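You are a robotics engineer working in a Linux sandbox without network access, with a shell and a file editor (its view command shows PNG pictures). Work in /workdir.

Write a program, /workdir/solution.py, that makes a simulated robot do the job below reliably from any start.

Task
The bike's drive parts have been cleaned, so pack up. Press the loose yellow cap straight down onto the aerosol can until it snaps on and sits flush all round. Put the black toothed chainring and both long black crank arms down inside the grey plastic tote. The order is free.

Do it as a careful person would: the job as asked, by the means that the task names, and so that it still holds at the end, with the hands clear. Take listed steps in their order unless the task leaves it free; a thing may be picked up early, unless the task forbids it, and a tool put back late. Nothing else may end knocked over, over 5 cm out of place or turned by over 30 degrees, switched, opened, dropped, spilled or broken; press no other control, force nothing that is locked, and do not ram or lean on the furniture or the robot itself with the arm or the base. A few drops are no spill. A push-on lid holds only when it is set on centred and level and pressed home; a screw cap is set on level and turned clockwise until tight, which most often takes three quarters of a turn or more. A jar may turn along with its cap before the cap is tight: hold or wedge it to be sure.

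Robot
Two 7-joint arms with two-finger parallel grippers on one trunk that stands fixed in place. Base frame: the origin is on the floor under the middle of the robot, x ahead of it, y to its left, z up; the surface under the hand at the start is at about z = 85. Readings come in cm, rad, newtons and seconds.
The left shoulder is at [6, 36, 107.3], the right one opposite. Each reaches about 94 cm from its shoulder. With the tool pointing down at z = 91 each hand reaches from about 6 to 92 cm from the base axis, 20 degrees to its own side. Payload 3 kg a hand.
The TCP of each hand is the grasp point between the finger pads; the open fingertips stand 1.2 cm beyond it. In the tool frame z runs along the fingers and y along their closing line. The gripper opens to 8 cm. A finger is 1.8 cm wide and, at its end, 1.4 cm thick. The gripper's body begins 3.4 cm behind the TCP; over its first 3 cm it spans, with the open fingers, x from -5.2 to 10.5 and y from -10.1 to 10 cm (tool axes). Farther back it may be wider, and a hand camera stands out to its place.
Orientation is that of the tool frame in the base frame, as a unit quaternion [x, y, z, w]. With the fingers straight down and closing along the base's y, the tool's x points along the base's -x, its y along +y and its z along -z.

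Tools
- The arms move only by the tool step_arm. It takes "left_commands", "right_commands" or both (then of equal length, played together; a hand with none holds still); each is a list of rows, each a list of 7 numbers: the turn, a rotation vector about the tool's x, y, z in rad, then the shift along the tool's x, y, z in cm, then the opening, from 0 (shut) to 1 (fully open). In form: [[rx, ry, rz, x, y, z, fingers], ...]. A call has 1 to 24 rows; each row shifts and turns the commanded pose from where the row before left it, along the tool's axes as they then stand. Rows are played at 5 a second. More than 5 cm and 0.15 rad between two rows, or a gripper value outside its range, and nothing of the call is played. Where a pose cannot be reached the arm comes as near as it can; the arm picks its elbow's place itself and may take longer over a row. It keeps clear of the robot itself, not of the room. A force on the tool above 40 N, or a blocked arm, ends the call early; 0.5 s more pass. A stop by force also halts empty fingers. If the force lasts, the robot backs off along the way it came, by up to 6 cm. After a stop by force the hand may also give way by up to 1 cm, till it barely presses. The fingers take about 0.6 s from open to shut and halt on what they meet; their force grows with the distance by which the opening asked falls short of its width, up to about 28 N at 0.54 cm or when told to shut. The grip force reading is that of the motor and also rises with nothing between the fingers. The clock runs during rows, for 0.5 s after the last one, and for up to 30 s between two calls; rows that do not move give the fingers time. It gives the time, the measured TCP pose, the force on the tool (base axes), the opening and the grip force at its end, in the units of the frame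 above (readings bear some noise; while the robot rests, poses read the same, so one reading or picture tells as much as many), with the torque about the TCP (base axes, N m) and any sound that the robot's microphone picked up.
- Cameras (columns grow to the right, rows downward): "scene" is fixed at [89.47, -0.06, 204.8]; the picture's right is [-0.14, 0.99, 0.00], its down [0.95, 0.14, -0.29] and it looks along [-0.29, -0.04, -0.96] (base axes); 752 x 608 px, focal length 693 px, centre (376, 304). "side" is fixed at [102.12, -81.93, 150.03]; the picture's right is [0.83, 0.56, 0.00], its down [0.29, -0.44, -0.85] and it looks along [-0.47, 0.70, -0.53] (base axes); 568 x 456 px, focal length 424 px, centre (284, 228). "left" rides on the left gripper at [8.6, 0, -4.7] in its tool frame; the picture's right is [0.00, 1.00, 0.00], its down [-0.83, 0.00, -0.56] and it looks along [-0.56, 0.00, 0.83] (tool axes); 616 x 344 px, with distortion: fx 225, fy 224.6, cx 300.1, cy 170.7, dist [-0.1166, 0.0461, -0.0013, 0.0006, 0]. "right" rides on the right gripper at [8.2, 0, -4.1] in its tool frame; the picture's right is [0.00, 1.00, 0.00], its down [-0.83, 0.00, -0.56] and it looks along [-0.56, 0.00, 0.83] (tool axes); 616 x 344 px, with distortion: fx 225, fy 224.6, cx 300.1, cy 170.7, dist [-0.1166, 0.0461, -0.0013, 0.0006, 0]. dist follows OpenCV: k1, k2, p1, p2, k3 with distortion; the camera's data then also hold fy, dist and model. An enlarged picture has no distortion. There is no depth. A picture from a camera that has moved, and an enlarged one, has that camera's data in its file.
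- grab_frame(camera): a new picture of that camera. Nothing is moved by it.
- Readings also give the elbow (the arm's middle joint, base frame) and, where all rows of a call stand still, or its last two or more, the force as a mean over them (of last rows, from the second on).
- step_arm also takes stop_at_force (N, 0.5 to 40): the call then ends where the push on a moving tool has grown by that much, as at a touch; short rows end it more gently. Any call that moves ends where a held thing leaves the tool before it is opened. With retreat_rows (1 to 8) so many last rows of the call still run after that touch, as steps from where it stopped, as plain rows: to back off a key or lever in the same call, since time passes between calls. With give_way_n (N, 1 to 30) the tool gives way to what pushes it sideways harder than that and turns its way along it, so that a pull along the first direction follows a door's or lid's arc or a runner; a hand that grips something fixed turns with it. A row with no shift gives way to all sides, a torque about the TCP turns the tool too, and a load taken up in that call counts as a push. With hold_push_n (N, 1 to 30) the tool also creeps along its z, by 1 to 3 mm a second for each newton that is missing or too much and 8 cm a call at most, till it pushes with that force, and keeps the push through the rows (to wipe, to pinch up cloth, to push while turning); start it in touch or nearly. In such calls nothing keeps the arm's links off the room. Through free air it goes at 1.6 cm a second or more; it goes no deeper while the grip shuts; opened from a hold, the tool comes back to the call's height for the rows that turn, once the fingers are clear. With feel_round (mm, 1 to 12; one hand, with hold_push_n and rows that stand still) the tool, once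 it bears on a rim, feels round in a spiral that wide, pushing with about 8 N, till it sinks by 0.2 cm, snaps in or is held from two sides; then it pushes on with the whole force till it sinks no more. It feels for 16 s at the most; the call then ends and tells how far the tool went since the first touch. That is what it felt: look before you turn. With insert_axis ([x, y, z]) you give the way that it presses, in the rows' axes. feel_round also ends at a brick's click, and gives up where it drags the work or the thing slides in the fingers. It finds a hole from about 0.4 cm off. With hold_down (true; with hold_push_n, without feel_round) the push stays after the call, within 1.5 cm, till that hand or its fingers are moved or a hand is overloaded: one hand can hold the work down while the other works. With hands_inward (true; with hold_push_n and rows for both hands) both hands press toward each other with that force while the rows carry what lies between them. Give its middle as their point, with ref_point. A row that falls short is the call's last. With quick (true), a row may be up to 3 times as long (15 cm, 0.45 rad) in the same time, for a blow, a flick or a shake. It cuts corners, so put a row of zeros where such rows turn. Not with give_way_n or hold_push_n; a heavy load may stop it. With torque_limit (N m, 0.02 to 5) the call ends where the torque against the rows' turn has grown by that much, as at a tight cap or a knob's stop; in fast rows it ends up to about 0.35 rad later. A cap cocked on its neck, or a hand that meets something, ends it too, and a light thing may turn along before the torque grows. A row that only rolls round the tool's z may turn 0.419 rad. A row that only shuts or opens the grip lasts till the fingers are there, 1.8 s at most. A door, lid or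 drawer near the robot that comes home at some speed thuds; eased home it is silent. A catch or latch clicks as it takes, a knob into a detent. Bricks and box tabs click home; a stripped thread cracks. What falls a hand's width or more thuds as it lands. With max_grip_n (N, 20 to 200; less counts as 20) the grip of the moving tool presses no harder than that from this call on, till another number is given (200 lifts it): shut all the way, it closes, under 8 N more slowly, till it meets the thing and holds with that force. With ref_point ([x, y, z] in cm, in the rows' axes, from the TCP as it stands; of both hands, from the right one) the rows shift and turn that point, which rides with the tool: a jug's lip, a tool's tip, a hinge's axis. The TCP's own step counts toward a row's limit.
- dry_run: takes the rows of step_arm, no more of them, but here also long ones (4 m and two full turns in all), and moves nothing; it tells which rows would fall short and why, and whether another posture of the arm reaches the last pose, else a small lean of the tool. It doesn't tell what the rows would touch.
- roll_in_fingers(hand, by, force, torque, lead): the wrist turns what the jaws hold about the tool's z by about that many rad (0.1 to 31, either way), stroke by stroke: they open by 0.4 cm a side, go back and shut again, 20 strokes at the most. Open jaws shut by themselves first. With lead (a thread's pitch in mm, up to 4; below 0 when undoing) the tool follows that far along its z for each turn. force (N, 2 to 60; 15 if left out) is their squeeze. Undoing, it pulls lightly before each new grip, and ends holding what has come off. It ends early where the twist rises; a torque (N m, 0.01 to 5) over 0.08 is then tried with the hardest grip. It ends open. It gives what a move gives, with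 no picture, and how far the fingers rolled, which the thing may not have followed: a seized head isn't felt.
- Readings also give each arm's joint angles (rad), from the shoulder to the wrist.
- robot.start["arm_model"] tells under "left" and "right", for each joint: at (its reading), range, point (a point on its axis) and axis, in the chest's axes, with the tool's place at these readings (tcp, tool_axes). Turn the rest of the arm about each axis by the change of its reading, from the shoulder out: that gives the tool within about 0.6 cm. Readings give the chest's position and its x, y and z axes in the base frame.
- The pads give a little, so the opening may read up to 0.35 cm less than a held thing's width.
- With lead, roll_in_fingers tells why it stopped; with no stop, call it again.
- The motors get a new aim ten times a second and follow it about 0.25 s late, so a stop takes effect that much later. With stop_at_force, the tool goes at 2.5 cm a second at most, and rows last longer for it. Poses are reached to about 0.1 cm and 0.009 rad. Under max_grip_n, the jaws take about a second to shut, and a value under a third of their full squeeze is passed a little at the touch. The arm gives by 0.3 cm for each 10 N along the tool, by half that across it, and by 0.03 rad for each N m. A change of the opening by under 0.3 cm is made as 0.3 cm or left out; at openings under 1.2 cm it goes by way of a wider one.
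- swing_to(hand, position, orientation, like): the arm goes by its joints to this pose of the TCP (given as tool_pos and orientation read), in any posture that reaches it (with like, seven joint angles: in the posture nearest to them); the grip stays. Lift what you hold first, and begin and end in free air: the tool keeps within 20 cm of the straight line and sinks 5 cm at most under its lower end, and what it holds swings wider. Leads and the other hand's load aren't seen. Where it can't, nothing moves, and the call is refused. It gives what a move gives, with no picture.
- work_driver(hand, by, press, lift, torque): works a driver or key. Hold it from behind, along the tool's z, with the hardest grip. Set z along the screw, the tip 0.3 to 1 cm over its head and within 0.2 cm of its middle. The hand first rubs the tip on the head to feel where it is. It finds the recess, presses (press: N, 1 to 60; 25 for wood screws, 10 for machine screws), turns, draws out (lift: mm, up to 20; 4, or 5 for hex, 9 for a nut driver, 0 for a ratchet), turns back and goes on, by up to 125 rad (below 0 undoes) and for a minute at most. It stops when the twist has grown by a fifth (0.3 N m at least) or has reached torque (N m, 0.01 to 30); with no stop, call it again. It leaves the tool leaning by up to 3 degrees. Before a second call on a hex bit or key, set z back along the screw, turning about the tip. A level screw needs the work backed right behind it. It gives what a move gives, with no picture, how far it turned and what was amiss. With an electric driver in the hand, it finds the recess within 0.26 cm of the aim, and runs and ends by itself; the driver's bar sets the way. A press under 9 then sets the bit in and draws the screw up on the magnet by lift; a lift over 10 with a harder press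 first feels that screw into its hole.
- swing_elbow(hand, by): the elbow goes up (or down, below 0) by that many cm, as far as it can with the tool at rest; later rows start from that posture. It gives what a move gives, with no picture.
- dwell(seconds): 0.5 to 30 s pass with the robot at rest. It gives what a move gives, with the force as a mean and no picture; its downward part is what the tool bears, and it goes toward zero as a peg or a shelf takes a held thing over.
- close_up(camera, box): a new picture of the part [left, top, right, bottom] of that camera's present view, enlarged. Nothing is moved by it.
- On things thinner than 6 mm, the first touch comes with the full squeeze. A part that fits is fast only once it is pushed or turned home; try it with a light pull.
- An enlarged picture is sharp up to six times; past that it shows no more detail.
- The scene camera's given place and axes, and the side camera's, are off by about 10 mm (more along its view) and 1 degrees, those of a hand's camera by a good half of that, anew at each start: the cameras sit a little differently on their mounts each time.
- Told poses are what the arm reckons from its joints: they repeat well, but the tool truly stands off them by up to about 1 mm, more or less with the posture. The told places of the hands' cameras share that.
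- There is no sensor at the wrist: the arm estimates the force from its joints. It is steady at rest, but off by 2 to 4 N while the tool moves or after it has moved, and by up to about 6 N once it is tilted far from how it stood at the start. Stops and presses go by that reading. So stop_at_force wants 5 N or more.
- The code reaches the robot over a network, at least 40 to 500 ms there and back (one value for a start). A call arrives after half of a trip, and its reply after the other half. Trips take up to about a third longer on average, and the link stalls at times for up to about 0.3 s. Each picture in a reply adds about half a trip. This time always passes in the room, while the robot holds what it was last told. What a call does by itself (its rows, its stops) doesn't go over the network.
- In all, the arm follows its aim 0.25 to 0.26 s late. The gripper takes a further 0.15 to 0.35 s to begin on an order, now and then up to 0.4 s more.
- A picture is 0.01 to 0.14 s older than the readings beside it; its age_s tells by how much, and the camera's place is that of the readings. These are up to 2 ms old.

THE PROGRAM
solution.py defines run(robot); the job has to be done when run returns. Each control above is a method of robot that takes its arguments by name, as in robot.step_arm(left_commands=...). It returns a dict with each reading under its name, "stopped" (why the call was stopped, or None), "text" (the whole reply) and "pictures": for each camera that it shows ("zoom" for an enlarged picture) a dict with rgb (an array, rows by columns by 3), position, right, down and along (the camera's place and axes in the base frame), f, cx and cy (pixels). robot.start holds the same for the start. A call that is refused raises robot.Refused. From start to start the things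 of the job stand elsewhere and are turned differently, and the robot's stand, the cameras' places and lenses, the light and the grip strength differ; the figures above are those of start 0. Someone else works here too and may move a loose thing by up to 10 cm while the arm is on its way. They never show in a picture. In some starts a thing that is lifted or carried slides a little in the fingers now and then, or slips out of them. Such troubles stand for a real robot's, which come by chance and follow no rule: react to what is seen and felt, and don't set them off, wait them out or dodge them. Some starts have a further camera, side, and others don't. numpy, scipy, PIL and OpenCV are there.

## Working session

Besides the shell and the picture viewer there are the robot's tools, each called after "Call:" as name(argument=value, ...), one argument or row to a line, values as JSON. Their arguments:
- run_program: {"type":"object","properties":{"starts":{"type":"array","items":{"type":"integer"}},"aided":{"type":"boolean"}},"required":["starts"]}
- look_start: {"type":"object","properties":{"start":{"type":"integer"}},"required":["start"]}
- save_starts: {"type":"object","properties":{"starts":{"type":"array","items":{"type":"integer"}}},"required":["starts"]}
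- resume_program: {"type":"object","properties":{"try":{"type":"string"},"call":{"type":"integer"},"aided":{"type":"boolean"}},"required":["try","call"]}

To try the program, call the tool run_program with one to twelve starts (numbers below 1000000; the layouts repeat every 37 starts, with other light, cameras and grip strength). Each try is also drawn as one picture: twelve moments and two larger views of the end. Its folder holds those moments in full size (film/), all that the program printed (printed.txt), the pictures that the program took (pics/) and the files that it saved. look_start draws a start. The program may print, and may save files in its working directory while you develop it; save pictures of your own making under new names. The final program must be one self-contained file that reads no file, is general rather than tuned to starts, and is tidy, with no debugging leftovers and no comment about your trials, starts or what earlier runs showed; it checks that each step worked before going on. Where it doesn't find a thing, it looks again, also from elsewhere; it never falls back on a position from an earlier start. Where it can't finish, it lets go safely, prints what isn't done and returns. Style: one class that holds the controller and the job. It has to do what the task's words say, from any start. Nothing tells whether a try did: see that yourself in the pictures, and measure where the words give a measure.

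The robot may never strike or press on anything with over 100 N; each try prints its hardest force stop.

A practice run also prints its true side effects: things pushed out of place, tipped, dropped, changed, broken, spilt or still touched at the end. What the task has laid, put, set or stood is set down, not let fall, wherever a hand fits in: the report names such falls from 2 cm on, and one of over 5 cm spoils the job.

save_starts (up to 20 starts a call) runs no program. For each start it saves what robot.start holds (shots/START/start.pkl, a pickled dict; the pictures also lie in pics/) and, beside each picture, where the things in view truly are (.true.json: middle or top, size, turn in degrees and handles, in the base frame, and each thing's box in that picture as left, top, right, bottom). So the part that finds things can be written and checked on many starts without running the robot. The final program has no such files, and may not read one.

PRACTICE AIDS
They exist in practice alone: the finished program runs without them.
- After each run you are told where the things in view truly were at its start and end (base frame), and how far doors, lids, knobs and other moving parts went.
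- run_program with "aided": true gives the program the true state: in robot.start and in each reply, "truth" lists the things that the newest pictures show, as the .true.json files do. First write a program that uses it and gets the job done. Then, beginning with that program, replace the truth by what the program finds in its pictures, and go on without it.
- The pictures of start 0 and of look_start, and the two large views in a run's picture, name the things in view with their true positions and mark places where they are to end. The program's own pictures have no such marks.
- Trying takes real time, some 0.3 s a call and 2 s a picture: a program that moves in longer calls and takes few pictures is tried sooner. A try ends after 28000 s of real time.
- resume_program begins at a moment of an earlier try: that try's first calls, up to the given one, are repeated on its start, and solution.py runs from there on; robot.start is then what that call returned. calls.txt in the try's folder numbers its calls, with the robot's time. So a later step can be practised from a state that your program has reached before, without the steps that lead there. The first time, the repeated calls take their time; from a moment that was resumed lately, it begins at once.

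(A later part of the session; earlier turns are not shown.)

View /workdir/dev/m1.png

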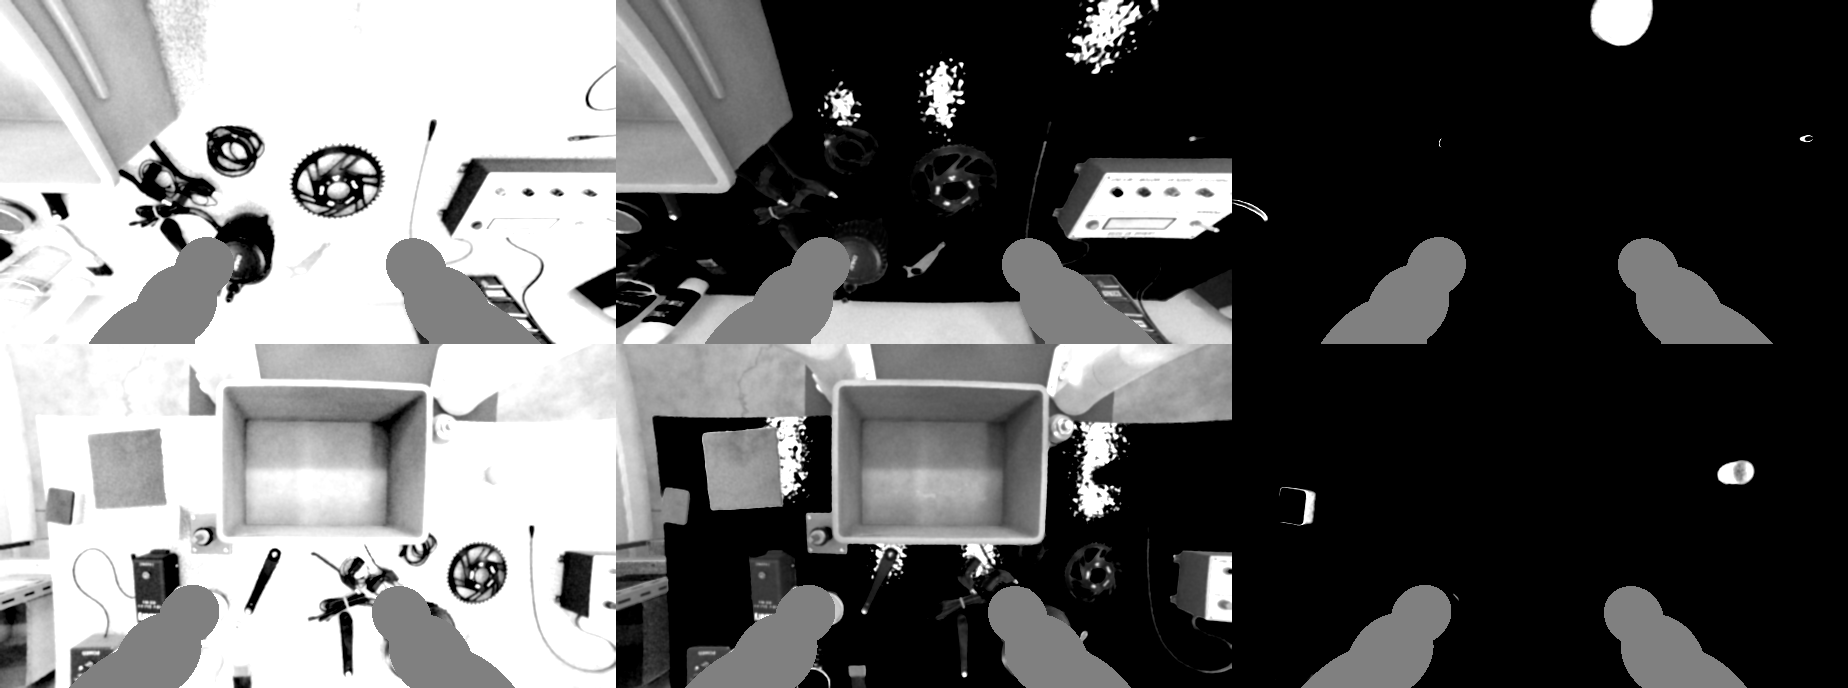

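```bash
cd /workdir; ls dev runs; wc -l dev/core.py; sed -n 1,330p dev/core.py
```

```text
dev:
X.pkl
base.py
calib.py
core.py
g0.png
g1.png
g2.png
g3.png
g4.png
g5.png
kin.py
m1.png
m2.png
mont.py
off.py
t1.py
t2.py
t3.py
t4.py
tile.py
truth.py

runs:
003_start0
004_start0
005_start0
005_start21
005_start3
005_start4
006_start0
007_start0
008_start0
650 dev/core.py
"""Cap the aerosol can, and pack the chainring and both crank arms into the tote.

Lengths are in cm and angles in degrees, joint angles in rad. Poses are 4 x 4
matrices in the base frame. A thing's pose has its origin on the surface under
its middle; a crank's x runs from its boss to its pedal hole, the tote's x along
its long side.
"""
import itertools

import cv2
import numpy as np
from scipy import fft, ndimage
from scipy.optimize import least_squares
from scipy.spatial.transform import Rotation

SIDE = {"left": 1, "right": -1}
OTHER = {"left": "right", "right": "left"}
FULL_GAP = 8.0
TRAVEL_HEIGHT = 28.0
ATTEMPTS = 7

# The things of the job.
TOTE_HALF, TOTE_HEIGHT, TOTE_LIP, TOTE_FLOOR = np.array([20.0, 15.0]), 18.0, 1.15, 0.4
CAN_RADIUS, CAN_SHOULDER, CAN_HEIGHT, CAP_SEAT = 3.3, 12.6, 16.2, 13.0
CAP_HEIGHT = 4.55
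CAP_PROFILE = ((3.3, 0.0), (3.3, 4.2), (3.0, CAP_HEIGHT))  # radius, height
RING_RADIUS, RING_HOLE = 9.6, 2.15
CRANK_BALANCE = -1.3
HEIGHT = {"ring": 2.1, "crank": 2.4, "cap": CAP_HEIGHT, "can": CAP_SEAT + CAP_HEIGHT}
LEAST_SCORE = {"ring": 0.6, "crank": 0.7, "cap": 0.7, "tote": 0.5, "can": 0.15}

# The robot as spheres. The hand's are x, y, z, radius in the tool frame; the forearm's are
# the distance back from the wrist, the distance toward the other arm, and the radius.
HAND_SPHERES = np.array(
    [[0, y, -5.5, 2.2] for y in np.linspace(-8.2, 8.2, 7)]
    + [[0, y, -8.6, 2.8] for y in np.linspace(-7.6, 7.6, 5)]
    + [[-3.7, 0, -6.3, 1.9], [-3.7, 0, -8.3, 1.9], [5, 0, -8, 1.2]]
    + [[0, y, -13, 2.6] for y in (-6.5, 6.5)]
    + [[0, 0, z, 4.6] for z in (-14, -18, -22, -27)])
FINGER_SPHERES = np.array([[0, 0.7, 0.3, 0.9], [0, 1.2, -1.4, 1.1], [0, 1.7, -2.9, 1.2]])
FOREARM_SPHERES = np.array([[0, -2.5, 5.0], [0, 1, 5.1], [0, 4.5, 5.3], [0, 7.5, 5.3], [7, 8.5, 4.2],
                            [13, 8.5, 3.5], [19, 7, 4], [25, 2, 6], [31, 0, 6]])

# Views of the bench: the point looked at, the tool's yaw and pitch, and the distance.
SURVEY = {
    "left": [(46, 24, 0, -30, 55), (60, 28, 0, 0, 42), (48, 24, -90, -15, 44), (60, 26, -180, -25, 42),
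             (72, 10, -120, 0, 42)],
    "right": [(42, -16, 0, -30, 60), (78, -18, 0, 0, 45), (72, -24, 90, -15, 42), (78, -18, 180, -34, 42),
              (86, -18, 180, -58, 42)]}
AREA_MIDDLE, AREA_REACH = np.array([62.0, 0.0]), np.array([50.0, 70.0])


def shift(x=0.0, y=0.0, z=0.0):
    pose = np.eye(4)
    pose[:3, 3] = x, y, z
    return pose


def turn(axis, degrees):
    pose = np.eye(4)
    pose[:3, :3] = Rotation.from_euler(axis, degrees, degrees=True).as_matrix()
    return pose


def pointing_down(yaw=0.0, pitch=0.0, roll=0.0):
    """The tool with its camera facing along yaw; a positive pitch swings the fingers that way too."""
    return turn("z", yaw) @ turn("y", -pitch) @ turn("x", roll) @ np.diag([-1.0, 1.0, -1.0, 1.0])


def apply(pose, points):
    return points @ pose[:3, :3].T + pose[:3, 3]


def heading(pose):
    return np.degrees(np.arctan2(pose[1, 0], pose[0, 0]))


def apart(a, b):
    """The distance and the angle between two poses."""
    angle = Rotation.from_matrix(a[:3, :3].T @ b[:3, :3]).magnitude()
    return np.linalg.norm(a[:3, 3] - b[:3, 3]), np.degrees(angle)


def grid(middle, reach, step, z):
    """Points on a level plane, indexed by x and y."""
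    nx, ny = np.round(np.broadcast_to(reach, 2) / step).astype(int)
    x, y = np.meshgrid(np.arange(-nx, nx + 1), np.arange(-ny, ny + 1), indexing="ij")
    return np.stack([middle[0] + step * x, middle[1] + step * y, np.full(x.shape, z)], -1)


def outline(kind, x, y):
    """The signed distance from a thing's outline, seen from above in its own frame."""
    if kind == "tote":
        corner = 2.0
        dx, dy = abs(x) - TOTE_HALF[0] + corner, abs(y) - TOTE_HALF[1] + corner
        return np.hypot(np.maximum(dx, 0), np.maximum(dy, 0)) + np.minimum(np.maximum(dx, dy), 0) - corner
    if kind == "crank":
        spine = np.clip(x, -8.45, 8.9)
        return np.hypot(x - spine, y) - np.interp(spine, [-7, 0, 5, 8.9], [1.8, 1.5, 1.27, 1.35])
    return np.hypot(x, y) - (RING_RADIUS if kind == "ring" else CAN_RADIUS)


def template(kind, x, y):
    """How a thing looks from above in the picture channel that shows it; nan where that is open."""
    d, r = outline(kind, x, y), np.hypot(x, y)
    if kind == "tote":
        return np.select([d > 1.2, d > 0, d > -TOTE_LIP, d > -2.5], [np.nan, 0, 1, 0.6], np.nan)
    if kind == "crank":
        return np.select([np.hypot(x - 8.8, y) < 0.8, d < 0, d < 1.2], [np.nan, 0, 1], np.nan)
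    if kind == "ring":
        return np.select([r < RING_HOLE, r < 4.8, r < 7.6, r < 8.9, r < 9.8, r < 11], [1, 0, 0.5, 0, 0.6, 1], np.nan)
    if kind == "hub":
        return np.select([r < RING_HOLE, r < 4.2], [1, 0], np.nan)
    return np.select([r < 2.8, r < 4.8, r < 5.8], [1, np.nan, 0], np.nan)


class Setback(Exception):
    """A step did not work out; the thing is looked for again and the step repeated."""


class Packer:
    """The controller and the job."""

    def __init__(self, robot):
        self.robot = robot
        self.state = dict(robot.start)
        self.arms = robot.start["arm_model"]
        self.chest = np.array(robot.start["chest position"], float)
        self.gap = {hand: FULL_GAP for hand in SIDE}
        self.mount = {}  # each hand camera's pose in its tool frame
        for hand in SIDE:
            picture = robot.start["pictures"][hand]
            told = np.eye(4)
            told[:3] = np.column_stack([picture[k] for k in ("right", "down", "along", "position")])
            self.mount[hand] = np.linalg.inv(self.pose(hand)) @ told
        self.bench = 85.0
        self.clutter = None
        self.places = {}  # the latest pose of each thing, by name
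        self.packed = set()
        self.heard = []
        self.rays = {}

    # ------------------------------------------------------------------ readings

    def call(self, control, **arguments):
        reply = getattr(self.robot, control)(**arguments)
        self.state.update(reply)
        if reply.get("heard"):
            self.heard.append(str(reply["heard"]))
        return reply

    def pose(self, hand):
        pose = shift(*self.state[hand + "_tool_pos"])
        pose[:3, :3] = Rotation.from_quat(self.state[hand + "_orientation"]).as_matrix()
        return pose

    def joints(self, hand):
        return np.array(self.state[hand + "_joint angles"], float)

    def width(self, hand):
        return self.state[hand + "_finger_gap"]

    # ------------------------------------------------------------------ kinematics and clearance

    def forward(self, hand, q):
        """Tool poses, joint points and joint axes for rows of joint angles."""
        arm, q = self.arms[hand], np.atleast_2d(q)
        rot, offset = np.tile(np.eye(3), (len(q), 1, 1)), np.tile(self.chest, (len(q), 1))
        points, axes = [], []
        for j, (axis, point) in enumerate(zip(np.array(arm["axis"]), np.array(arm["point"]))):
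            points.append(rot @ point + offset)
            axes.append(rot @ axis)
            rot = rot @ Rotation.from_rotvec(np.outer(q[:, j] - arm["at"][j], axis)).as_matrix()
            offset = points[-1] - rot @ point
        poses = np.tile(np.eye(4), (len(q), 1, 1))
        poses[:, :3, :3] = rot @ np.array(arm["tool_axes"]).T
        poses[:, :3, 3] = rot @ np.array(arm["tcp"]) + offset
        return poses, np.stack(points, 1), np.stack(axes, 1)

    def solve(self, hand, poses, seed=None, elbow=0.0):
        """Joint angles for tool poses, and whether each is reached with room to spare."""
        arm, poses = self.arms[hand], np.reshape(poses, (-1, 4, 4))
        low, high = np.array(arm["range"]).T
        low, high = low + 0.12, high - 0.12
        low[3] = 0.7  # short of the stretched elbow
        if seed is None:
            way = poses[:, :3, 3] - self.chest - arm["point"][0]
            q = np.tile([0, 0.4, 0, 1.6, 0, 2.0, 0], (len(poses), 1))
            q[:, 0] = np.arctan2(way[:, 1], way[:, 0]) * arm["axis"][0][2] - elbow
            q[:, 2] = elbow
            now, _, axes = self.forward(hand, q)
            q[:, 6] = np.arctan2((np.cross(now[:, :3, 1], poses[:, :3, 1]) * axes[:, 6]).sum(1),
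                                 (now[:, :3, 1] * poses[:, :3, 1]).sum(1))
        else:
            q = np.broadcast_to(seed, (len(poses), 7)).copy()
        lever = 30.0
        for _ in range(14):
            now, points, axes = self.forward(hand, q)
            twist = Rotation.from_matrix(poses[:, :3, :3] @ now[:, :3, :3].transpose(0, 2, 1)).as_rotvec()
            error = np.hstack([poses[:, :3, 3] - now[:, :3, 3], lever * twist])
            jacobian = np.concatenate([np.cross(axes, now[:, None, :3, 3] - points), lever * axes], 2)
            gram = jacobian.transpose(0, 2, 1) @ jacobian + np.eye(6)
            step = (jacobian @ np.linalg.solve(gram, error[..., None]))[..., 0]
            q += step / np.maximum(1, abs(step).max(1, keepdims=True) / 0.4)
            q[:, :6] = np.clip(q[:, :6], low[:6] - 0.05, high[:6] + 0.05)
        middle = (low[6] + high[6]) / 2
        q[:, 6] = (q[:, 6] - middle + np.pi) % (2 * np.pi) + middle - np.pi
        return q, (np.linalg.norm(error, axis=1) < 0.1) & ((q >= low) & (q <= high)).all(1)

    def spheres(self, hand, q, gap):
        """Centres and radii of the spheres round an arm; the first six are its fingers."""
        poses, points, axes = self.forward(hand, q)
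        finger = FINGER_SPHERES + [0, gap / 2, 0, 0]
        camera = np.append(apply(self.mount[hand], np.array([0, 0, -1.3])), 2.2)
        local = np.vstack([finger, finger * [1, -1, 1, 1], HAND_SPHERES, camera])
        on_hand = poses[:, None, :3, 3] + local[:, :3] @ poses[:, :3, :3].transpose(0, 2, 1)
        on_arm = (points[:, None, 5] + FOREARM_SPHERES[:, :1] * SIDE[hand] * axes[:, None, 4]
                  - FOREARM_SPHERES[:, 1:2] * SIDE[hand] * axes[:, None, 5])
        return np.concatenate([on_hand, on_arm], 1), np.append(local[:, 3], FOREARM_SPHERES[:, 2])

    def edge_distance(self, name, points):
        """The signed distance of points from a named thing's outline, seen from above."""
        local = apply(np.linalg.inv(self.places[name]), points)
        return outline(name.split()[0], local[..., 0], local[..., 1])

    def height_map(self, without=None):
        """The heights of the clutter and of the job's loose things, on a 1 cm grid."""
        cells, heights = grid(AREA_MIDDLE, AREA_REACH, 1.0, self.bench), self.clutter.copy()
        heights[self.edge_distance("tote", cells) < 1.5] = 0
        for name in self.places.keys() - {"tote", without}:
            heights[self.edge_distance(name, cells) < 0] = HEIGHT[name.split()[0]]
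        return heights

    def height_at(self, heights, points):
        index = np.moveaxis(points[..., :2] - AREA_MIDDLE + AREA_REACH, -1, 0)
        return ndimage.map_coordinates(heights, index, order=1, mode="nearest")

    def distance_field(self, without=None):
        """The distance from the nearest thing on the bench, on a 1 cm grid."""
        free = np.arange(32) + 0.5 > self.height_map(without)[..., None]
        return ndimage.distance_transform_edt(free) - ndimage.distance_transform_edt(~free) + 0.5 - free

    def risk(self, hand, q, gap, field):
        """A cost for postures that come near the bench, the tote or the things that stand about."""
        centres, radii = self.spheres(hand, q, gap)
        height = centres[..., 2] - self.bench
        across = abs(self.edge_distance("tote", centres) + TOTE_LIP / 2) - TOTE_LIP / 2 - 0.1
        tote = (np.hypot(np.maximum(across, 0), np.maximum(height - TOTE_HEIGHT, 0)) - radii).min(1)
        floor = (height - radii)[:, 6:].min(1)
        index = np.concatenate([centres[..., :2] - AREA_MIDDLE + AREA_REACH, height[..., None] - 0.5], -1)
        things = ndimage.map_coordinates(field, np.moveaxis(index, -1, 0), order=1, mode="nearest") - radii
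        return (5 * np.maximum(1.5 - tote, 0) ** 2 + 10 * np.maximum(2.9 - floor, 0) ** 2
                + 1.5 * np.maximum(1.2 - things[:, 6:].min(1), 0) ** 2
                + 3 * np.maximum(0.4 - things[:, :6].min(1), 0) ** 2)

    def choose(self, hands, poses, costs, gap, field, approach, elbows=(0.0,)):
        """The cheapest of some tool poses, with the risk on the way in: cost, hand, index, joints.

        approach gives the poses on the way in, for an array of final poses.
        """
        poses, best = np.array(poses), (np.inf, None, None, None)
        for hand, elbow in itertools.product(hands, elbows):
            q, reached = self.solve(hand, poses, elbow=elbow)
            keep = np.flatnonzero(reached)
            if not len(keep):
                continue
            q = q[keep]
            base = np.array(costs)[keep] + 0.4 * abs(elbow) + 6 * np.maximum(1.0 - q[:, 3], 0)
            risk = self.risk(hand, q, gap, field)
            order = np.argsort(base + risk)[:120]
            keep, q, base, risk = keep[order], q[order], base[order], risk[order]
            on_way = q
            for stage in approach(poses[keep]):
                on_way, reached = self.solve(hand, stage, seed=on_way)
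                risk = np.where(reached, np.maximum(risk, self.risk(hand, on_way, gap, field)), np.inf)
            k = np.argmin(base + risk)
            if base[k] + risk[k] < best[0]:
                best = (base[k] + risk[k], hand, keep[k], q[k])
        return best

    # ------------------------------------------------------------------ motion

    def follow(self, hand, path, **options):
        """Play a list of tool poses as rows; tell why the arm stopped early, if it did."""
        rows, last = [], self.pose(hand)
        for pose in path:
            step, last = np.linalg.inv(last) @ pose, pose
            rotation = Rotation.from_matrix(step[:3, :3]).as_rotvec()
            rows.append([*rotation.tolist(), *step[:3, 3].tolist(), self.gap[hand] / FULL_GAP])
        for first in range(0, len(rows), 24):
            stopped = self.call("step_arm", **{hand + "_commands": rows[first:first + 24]}, **options)["stopped"]
            if stopped:
                return stopped
        return None

    def line(self, hand, goal, step=3.5, **options):
        """Move the tool straight to a pose; tell why it stopped early, if it did."""
        start = self.pose(hand)
        distance, angle = apart(start, goal)
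        rotation = Rotation.from_matrix(start[:3, :3].T @ goal[:3, :3]).as_rotvec()
        count, path = int(max(distance / step, angle / 7)) + 1, []
        for share in np.arange(1, count + 1) / count:
            path.append(start + share * (goal - start))
            path[-1][:3, :3] = start[:3, :3] @ Rotation.from_rotvec(share * rotation).as_matrix()
        return self.follow(hand, path, **options)

    def reach(self, hand, goal, tolerance=0.5, **options):
        """Move straight to a pose that is to be reached freely."""
        for _ in range(3):
            stopped = self.line(hand, goal, **options)
            if stopped:
                raise Setback(stopped)
            distance, angle = apart(self.pose(hand), goal)
            if distance < tolerance and angle < 1.5:
                return
        if distance > 1 or angle > 4:
            raise Setback("the %s hand fell short" % hand)

    def raised(self, hand, pose, q):
        """A pose lifted to travel height, and drawn in as far as the arm needs; with its joints."""
        rise = max(self.bench + TRAVEL_HEIGHT - pose[2, 3], 0)
        inward = (self.chest + self.arms[hand]["point"][0] - pose[:3, 3])[:2]
        poses = [shift(*(pull * inward / np.linalg.norm(inward)), rise) @ pose for pull in range(0, 21, 2)]
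        joints, reached = self.solve(hand, poses, seed=q)
        k = np.argmax(reached) if rise > 0.5 else 0
        return poses[k], joints[k]

    def rise(self, hand):
        """Lift the tool to travel height."""
        top, _ = self.raised(hand, self.pose(hand), self.joints(hand))
```

```bash
cd /workdir; sed -n '330,$p' dev/core.py
```

```text
        top, _ = self.raised(hand, self.pose(hand), self.joints(hand))
        if top[2, 3] > self.pose(hand)[2, 3] + 1.5:
            stopped = self.line(hand, top)
            if stopped:
                raise Setback(stopped)

    def travel(self, hand, goal, q):
        """Go over everything on the bench to above a pose, in the posture of the joint angles q."""
        self.rise(hand)
        top, q = self.raised(hand, goal, q)
        start, here = self.joints(hand), self.pose(hand)
        for count in itertools.count(2):
            shares = np.arange(1, count + 1) / count
            path = self.forward(hand, start + np.outer(shares, q - start))[0]
            path[:, 2, 3] = np.maximum(path[:, 2, 3], min(here[2, 3], top[2, 3]))
            path[-1] = top
            steps = np.array([apart(a, b) for a, b in zip([here, *path], path)])
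            if (steps < [4.0, 8.0]).all():
                break
        stopped = self.follow(hand, path)
        if stopped:
            raise Setback(stopped)
        if abs(self.joints(hand) - q).max() > 0.12:
            try:
                self.call("swing_to", hand=hand, position=top[:3, 3].tolist(), like=q.tolist(),
                          orientation=Rotation.from_matrix(top[:3, :3]).as_quat().tolist())
            except self.robot.Refused:
                if apart(self.pose(hand), top)[0] > 2:
                    raise Setback("the %s arm finds no way" % hand)

    def go(self, hand, goal, q):
        """Bring the tool to a pose in free air, with the other arm out of the way."""
        self.park(OTHER[hand])
        distance, angle = apart(self.pose(hand), goal)
        if distance > 4 or angle > 15 or abs(self.joints(hand) - q).max() > 0.6:
            self.travel(hand, goal, q)
        self.reach(hand, goal)

    def park(self, hand):
        """Move an arm aside, to where its camera overlooks the middle of the bench."""
        goal = shift(38, 52 * SIDE[hand], self.bench + 48) @ pointing_down(-90 * SIDE[hand], 8)
        if apart(self.pose(hand), goal)[0] > 3:
            self.travel(hand, goal, self.solve(hand, goal)[0][0])

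    def fingers(self, hand, gap):
        """Drive the fingers toward a gap; tell the gap at which they stand."""
        if gap != self.gap[hand]:
            self.gap[hand] = gap
            self.follow(hand, [self.pose(hand)] * 3)
        return self.width(hand)

    # ------------------------------------------------------------------ pictures

    def snap(self, hand):
        view = dict(self.call("grab_frame", camera=hand)["pictures"][hand])
        view.update(hand=hand, tool=self.pose(hand),
                    arms={h: (self.joints(h), self.width(h)) for h in SIDE})
        return view

    def camera(self, view):
        return view["tool"] @ self.mount[view["hand"]]

    def project(self, view, points):
        """The pixels at which a view shows points of the base frame."""
        local = apply(np.linalg.inv(self.camera(view)), points)
        depth = np.maximum(local[..., 2], 1e-3)
        x, y = np.clip(local[..., 0] / depth, -5, 5), np.clip(local[..., 1] / depth, -5, 5)
        k1, k2, p1, p2, k3 = view.get("dist", np.zeros(5))
        r2 = x * x + y * y
        gain = 1 + r2 * (k1 + r2 * (k2 + r2 * k3))
        x, y = x * gain + 2 * p1 * x * y + p2 * (r2 + 2 * x * x), y * gain + p1 * (r2 + 2 * y * y) + 2 * p2 * x * y
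        return np.stack([view["cx"] + view["f"] * x, view["cy"] + view.get("fy", view["f"]) * y], -1)

    def pixel_rays(self, view):
        """The unit ray of each pixel, in the camera's frame."""
        if view["hand"] not in self.rays:
            rows, columns = view["rgb"].shape[:2]
            pixels = np.stack(np.meshgrid(np.arange(columns), np.arange(rows)), -1).reshape(-1, 1, 2)
            lens = np.array([[view["f"], 0, view["cx"]], [0, view.get("fy", view["f"]), view["cy"]], [0, 0, 1]])
            flat = cv2.undistortPointsIter(pixels.astype(float), lens, np.array(view.get("dist", np.zeros(5))),
                                           None, None, (cv2.TERM_CRITERIA_COUNT, 20, 0))
            rays = np.dstack([flat.reshape(rows, columns, 2), np.ones((rows, columns))])
            self.rays[view["hand"]] = rays / np.linalg.norm(rays, axis=2, keepdims=True)
        return self.rays[view["hand"]]

    def sample(self, view, image, points):
        """The values of one of a view's images at points of the base frame; nan outside of it."""
        pixels = self.project(view, points).astype(np.float32).reshape(-1, 2)
        padded = np.pad(pixels, ((0, -len(pixels) % 1024), (0, 0))).reshape(-1, 1024, 2)
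        values = cv2.remap(image, padded, None, cv2.INTER_LINEAR, borderValue=(np.nan,) * 4)
        return values.reshape(-1, *image.shape[2:])[:len(pixels)].reshape(*points.shape[:-1], *image.shape[2:])

    def develop(self, view, held=None):
        """Add the images that the finders work on, with the robot and the held spheres blanked out."""
        smooth = cv2.GaussianBlur(view["rgb"].astype(np.float32), (0, 0), 0.8)
        red, green, blue = np.moveaxis(smooth, 2, 0)
        warmth = np.log((red + 12) / (blue + 12))
        hue = (green - blue) / np.maximum(red - blue, 10)
        bench = (warmth > 0.5) & (red > 60) & (hue > 0.2) & (hue < 0.62)
        if bench.mean() > 0.03:
            level, usual_warmth, usual_hue = (np.median(image[bench]) for image in (red, warmth, hue))
        else:
            level, usual_warmth, usual_hue = 1.5 * np.median(red), 0.9, 0.47
        warm = np.clip((warmth / usual_warmth - 0.4) / 0.3, 0, 1)
        images = {
            "rgb_level": smooth / level,
            "bench": warm * np.clip((red / level - 0.25) / 0.1, 0, 1),
            "light": np.clip(np.log(np.maximum(red / level, 0.01) / 0.18) / np.log(0.75 / 0.18), 0, 1),
            "grey": (1 - warm) * np.minimum(green / level, 1),
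            "yellow": warm * np.clip((hue - usual_hue + 0.1 * (warmth - usual_warmth) - 0.1) / 0.12, 0, 1)}
        balls = [] if held is None else [held]
        for hand, (q, gap) in view["arms"].items():
            centres, radii = self.spheres(hand, q, gap)
            balls.append(np.column_stack([centres[0], radii + 0.35]))
        rays, hidden = self.pixel_rays(view).astype(np.float32), np.zeros(red.shape, bool)
        balls = np.vstack(balls)
        for centre, radius in zip(apply(np.linalg.inv(self.camera(view)), balls[:, :3]), balls[:, 3]):
            if centre[2] > 0 and centre @ centre > (radius + 2) ** 2:
                hidden |= rays @ centre.astype(np.float32) > np.sqrt(centre @ centre - radius ** 2)
        for name, image in images.items():
            view[name] = image.astype(np.float32)
            view[name][hidden] = np.nan
        return view

    def look(self, hand, held=None):
        return self.develop(self.snap(hand), held)

    def look_at(self, hand, x, y, yaw, pitch, distance):
        """Take a picture of a point on the bench; none if the arm cannot get there."""
        tool = pointing_down(yaw, pitch)
        camera = tool @ self.mount[hand]
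        goal = shift(*([x, y, self.bench] - distance * camera[:3, 2] - camera[:3, 3])) @ tool
        q, reached = self.solve(hand, goal)
        if not reached[0]:
            return None
        self.go(hand, goal, q[0])
        return self.snap(hand)

    def calibrate(self, hand, views):
        """Correct a hand camera's mount so that all views agree on the grain of the bench."""
        step, features = 0.15, []
        middle = np.mean([spot[:2] for spot in SURVEY[hand][1:]], 0)
        points = grid(middle, 28, step, self.bench)
        finder = cv2.SIFT_create(3000, contrastThreshold=0.005, enable_precise_upscale=True)
        for view in views:
            self.develop(view)
            flat = np.nan_to_num(self.sample(view, view["rgb"][..., 1].astype(np.float32), points))
            mask = ndimage.uniform_filter(np.nan_to_num(self.sample(view, view["bench"], points)), 11) > 0.85
            keys, looks = finder.detectAndCompute(flat.astype(np.uint8), mask.astype(np.uint8))
            if len(keys) > 30:
                places = points[0, 0] + step * np.array([[key.pt[1], key.pt[0], 0] for key in keys])
                features.append((places[:, :2], looks, view["tool"], apply(np.linalg.inv(self.camera(view)), places)))
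        pairs = []
        for (xy_a, looks_a, tool_a, rays_a), (xy_b, looks_b, tool_b, rays_b) in itertools.combinations(features, 2):
            near = (np.linalg.norm(xy_a[:, None] - xy_b, axis=2) < 7).astype(np.uint8)
            matches = [(m[0].queryIdx, m[0].trainIdx) for m in cv2.BFMatcher().knnMatch(looks_a, looks_b, 2, mask=near)
                       if len(m) == 2 and m[0].distance < 0.8 * m[1].distance]
            if len(matches) >= 25:
                a, b = np.array(matches).T
                good = cv2.findHomography(xy_a[a], xy_b[b], cv2.RANSAC, 0.25)[1].ravel() > 0
                if good.sum() >= 25:
                    pairs.append((tool_a, rays_a[a[good]], tool_b, rays_b[b[good]]))
        if len(pairs) < 4:
            return False

        def mounted(x):
            return self.mount[hand] @ shift(*x[:3]) @ turn("xyz", x[3:6])

        def on_bench(camera, rays, z):
            rays = rays @ camera[:3, :3].T
            return camera[:2, 3] + rays[:, :2] * (z - camera[2, 3]) / rays[:, 2:]

        def misfit(x):
            mount = mounted(x)
            return np.concatenate([(on_bench(ta @ mount, a, x[6]) - on_bench(tb @ mount, b, x[6])).ravel()
                                   for ta, a, tb, b in pairs])

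        fit = least_squares(misfit, [0, 0, 0, 0, 0, 0, self.bench], loss="soft_l1", f_scale=0.1)
        if np.median(abs(fit.fun)) > 0.15:
            return False
        self.mount[hand], self.bench = mounted(fit.x), fit.x[6]
        return True

    def carve(self, views):
        """Heights on the bench: space is free wherever some view sees bare bench through it."""
        levels = np.arange(16) + 0.5
        cells = grid(AREA_MIDDLE, AREA_REACH, 1.0, self.bench)
        voxels = cells[:, :, None] + levels[:, None] * [0, 0, 1]
        solid = np.ones(voxels.shape[:3], bool)
        for view in views:
            solid &= ~(self.sample(view, view["bench"], voxels) > 0.8)
        solid[..., :5] = np.maximum.accumulate(solid[..., 4::-1], 2)[..., ::-1]  # fill under overhangs
        self.clutter = np.cumprod(solid, 2).sum(2).astype(float)
        for name in self.places.keys() - {"tote"}:
            self.clutter[self.edge_distance(name, cells) < 1.2] = 0

    # ------------------------------------------------------------------ finding things

    def match(self, views, kind, middle, reach, step, angles=(0,), together=False):
        """Correlate a thing's template with views laid flat at its height: points, scores, angles.

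        The best view counts at each point, or with together the sum of all.
        """
        channel, height, size = {"tote": ("grey", TOTE_HEIGHT, 25.5), "crank": ("light", 1.3, 11.6),
                                 "ring": ("light", 1.3, 11.0), "hub": ("light", 1.9, 4.3),
                                 "cap": ("yellow", 2.3, 6.0)}[kind]
        margin = int(size / step)
        patch = grid((0, 0), margin * step, step, 0.0)
        points = grid(middle, np.add(reach, margin * step), step, self.bench + height)
        shape = [fft.next_fast_len(n, real=True) for n in points.shape[:2]]
        points_in = points[margin:-margin, margin:-margin]
        spectra = []
        for view in views:
            flat = self.sample(view, view[channel], points)
            seen, flat = np.isfinite(flat).astype(np.float32), np.nan_to_num(flat)
            spectra.append(fft.rfft2(np.array([seen, seen, seen, flat, flat, flat * flat]), shape))
        best, best_angle = np.full(points_in.shape[:2], -1.0), np.zeros(points_in.shape[:2])
        for angle in angles:
            local = apply(turn("z", -angle), patch)
            wanted = template(kind, local[..., 0], local[..., 1]).astype(np.float32)
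            used, wanted = np.isfinite(wanted).astype(np.float32), np.nan_to_num(wanted)
            kernels = fft.rfft2(np.array([used, wanted, wanted * wanted]), shape).conj()[[0, 1, 2, 0, 1, 0]]
            scores = []
            for spectrum in spectra:
                sums = fft.irfft2(spectrum * kernels, shape)[:, :len(best), :best.shape[1]]
                t, tt, f, ft, ff = sums[1:] / np.maximum(sums[0], 1)
                spread = (np.maximum(tt - t * t, 0) + 0.003) * (np.maximum(ff - f * f, 0) + 0.003)
                scores.append((ft - f * t) / np.sqrt(spread) * np.sqrt(np.maximum(sums[0], 0) / used.sum()))
            score = np.sum(scores, 0) if together else np.max(scores, 0)
            best_angle[score > best] = angle
            best = np.maximum(best, score)
        return points_in, best, best_angle

    def can_scores(self, views, points, blur):
        """How well the can's edges show in the views if it stands at the points."""
        angles = np.linspace(0, 2 * np.pi, 16, endpoint=False)
        spokes = np.stack([np.cos(angles), np.sin(angles), 0 * angles], -1)
        up, points, scores = np.array([0, 0, 1.0]), points[..., None, :], []
        for view in views:
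            side = np.cross(up, self.camera(view)[:3, 3] - points)
            side /= np.linalg.norm(side, axis=-1, keepdims=True)
            circles = np.broadcast_to(spokes, (*points.shape[:-2], 16, 3))
            out = np.concatenate([circles, circles, side.repeat(6, -2), -side.repeat(6, -2)], -2)
            radius = np.array([CAN_RADIUS] * 16 + [1.45] * 16 + [CAN_RADIUS] * 12)[:, None]
            height = np.array([CAN_SHOULDER] * 16 + [15.0] * 16 + [6, 7.5, 9, 10, 11, 12] * 2)[:, None]
            edge, along = points + radius * out + height * up, np.cross(up, out)
            along[..., 32:, :] = up
            across, lengthwise = (
                np.minimum(np.linalg.norm(self.sample(view, view["rgb_level"], edge + blur * way)
                                          - self.sample(view, view["rgb_level"], edge - blur * way), axis=-1), 0.4)
                for way in (out, along))
            top = self.sample(view, view["grey"], points + 2.2 * spokes[::2] + 14 * up)
            metal = np.clip(np.nan_to_num(top).mean(-1) / 0.4, 0, 1)
            scores.append(np.nan_to_num(across - lengthwise).mean(-1) / 0.4 * metal)
        return np.sort(scores, 0)[-3:].mean(0)

    def find(self, name, views, near=None, reach=14.0):
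        """The pose of a thing in the views, searched round a pose or all over; none if it doesn't show."""
        kind = name.split()[0]
        middle, reach = (AREA_MIDDLE, AREA_REACH) if near is None else (near[:2, 3], reach)
        if kind == "can":
            points = grid(middle, reach, 0.5 if near is None else 0.3, self.bench)
            scores, angles = self.can_scores(views, points, 0.4), np.zeros(points.shape[:2])
        else:
            angles = {"tote": np.arange(0, 180, 2), "crank": np.arange(0, 360, 5)}.get(kind, (0,))
            points, scores, angles = self.match(views, kind, middle, reach, 0.45, angles, together=kind == "tote")
        for other in self.packed if kind == "crank" else ():
            if other.startswith("crank") and other != name:
                scores[self.edge_distance(other, points) < 0] = -1
        for other in self.places.keys() - self.packed - {name}:
            if kind == "crank" == other.split()[0]:
                scores[self.edge_distance(other, points) < 0] = -1
        k = np.unravel_index(np.argmax(scores), scores.shape)
        middle, angle, self.score = points[k][:2], angles[k], scores[k]
        if scores[k] < 0.8 * LEAST_SCORE[kind]:
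            return None
        if kind == "can":
            points = grid(middle, 0.7, 0.05, self.bench)
            scores, angles = ndimage.gaussian_filter(self.can_scores(views, points, 0.17), 1), np.zeros(points.shape[:2])
        elif kind != "cap":
            angles = (0,) if kind == "ring" else angle + np.arange(-4, 4.1, 1.0) / (2 if kind == "tote" else 1)
            points, scores, angles = self.match(views, "hub" if kind == "ring" else kind, middle, 1.2,
                                                {"tote": 0.2, "crank": 0.12, "ring": 0.06}[kind], angles,
                                                together=kind == "tote")
        k = np.unravel_index(np.argmax(scores), scores.shape)
        self.fine = scores[k]
        if scores[k] < LEAST_SCORE[kind]:
            return None
        return shift(*points[k][:2], self.bench) @ turn("z", angles[k])

    def fit_cap(self, view, guess, motions):
        """Fit the cap's silhouette to the yellow patch where it is expected: its pose and the misfit.

        motions turns a vector of six small numbers into a pose of the cap.
        """
        angles = np.linspace(0, 2 * np.pi, 120, endpoint=False)
        spokes = np.stack([np.cos(angles), np.sin(angles)], -1)
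        model = np.vstack([np.column_stack([r * spokes, np.full(120, z)]) for r, z in CAP_PROFILE])
        yellow = ndimage.binary_opening(view["yellow"] > 0.5, iterations=2)
        labels, count = ndimage.label(yellow)
        expected = np.zeros(yellow.shape, np.uint8)
        cv2.fillConvexPoly(expected, cv2.convexHull(self.project(view, apply(guess, model)).astype(np.int32)), 1)
        overlap = np.bincount(labels[expected > 0], minlength=count + 2)[1:]
        if overlap.max() < 0.3 * max(expected.sum(), 100):
            return None, np.inf
        patch = ndimage.binary_fill_holes(labels == 1 + np.argmax(overlap))
        clear = ndimage.binary_erosion(np.isfinite(view["yellow"]), iterations=3)
        border = (ndimage.binary_dilation(patch) & ~ndimage.binary_erosion(patch)) & clear
        rays = self.pixel_rays(view)[border]
        if len(rays) < 40:
            return None, np.inf
        contour, from_base = rays[:, :2] / rays[:, 2:], np.linalg.inv(self.camera(view))
        distance = apply(from_base @ guess, model)[:, 2].mean()

        def misfit(x):
            local = apply(from_base @ motions(x), model)
            support = (local[:, :2] / np.maximum(local[:, 2:], 0.5) @ spokes.T).max(0)
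            return np.append((contour @ spokes.T - support).max(1) * distance, 0.01 * x)

        fit = least_squares(misfit, np.zeros(6), loss="cauchy", f_scale=0.07, diff_step=None)
        return motions(fit.x), np.percentile(abs(fit.fun), 70)
```

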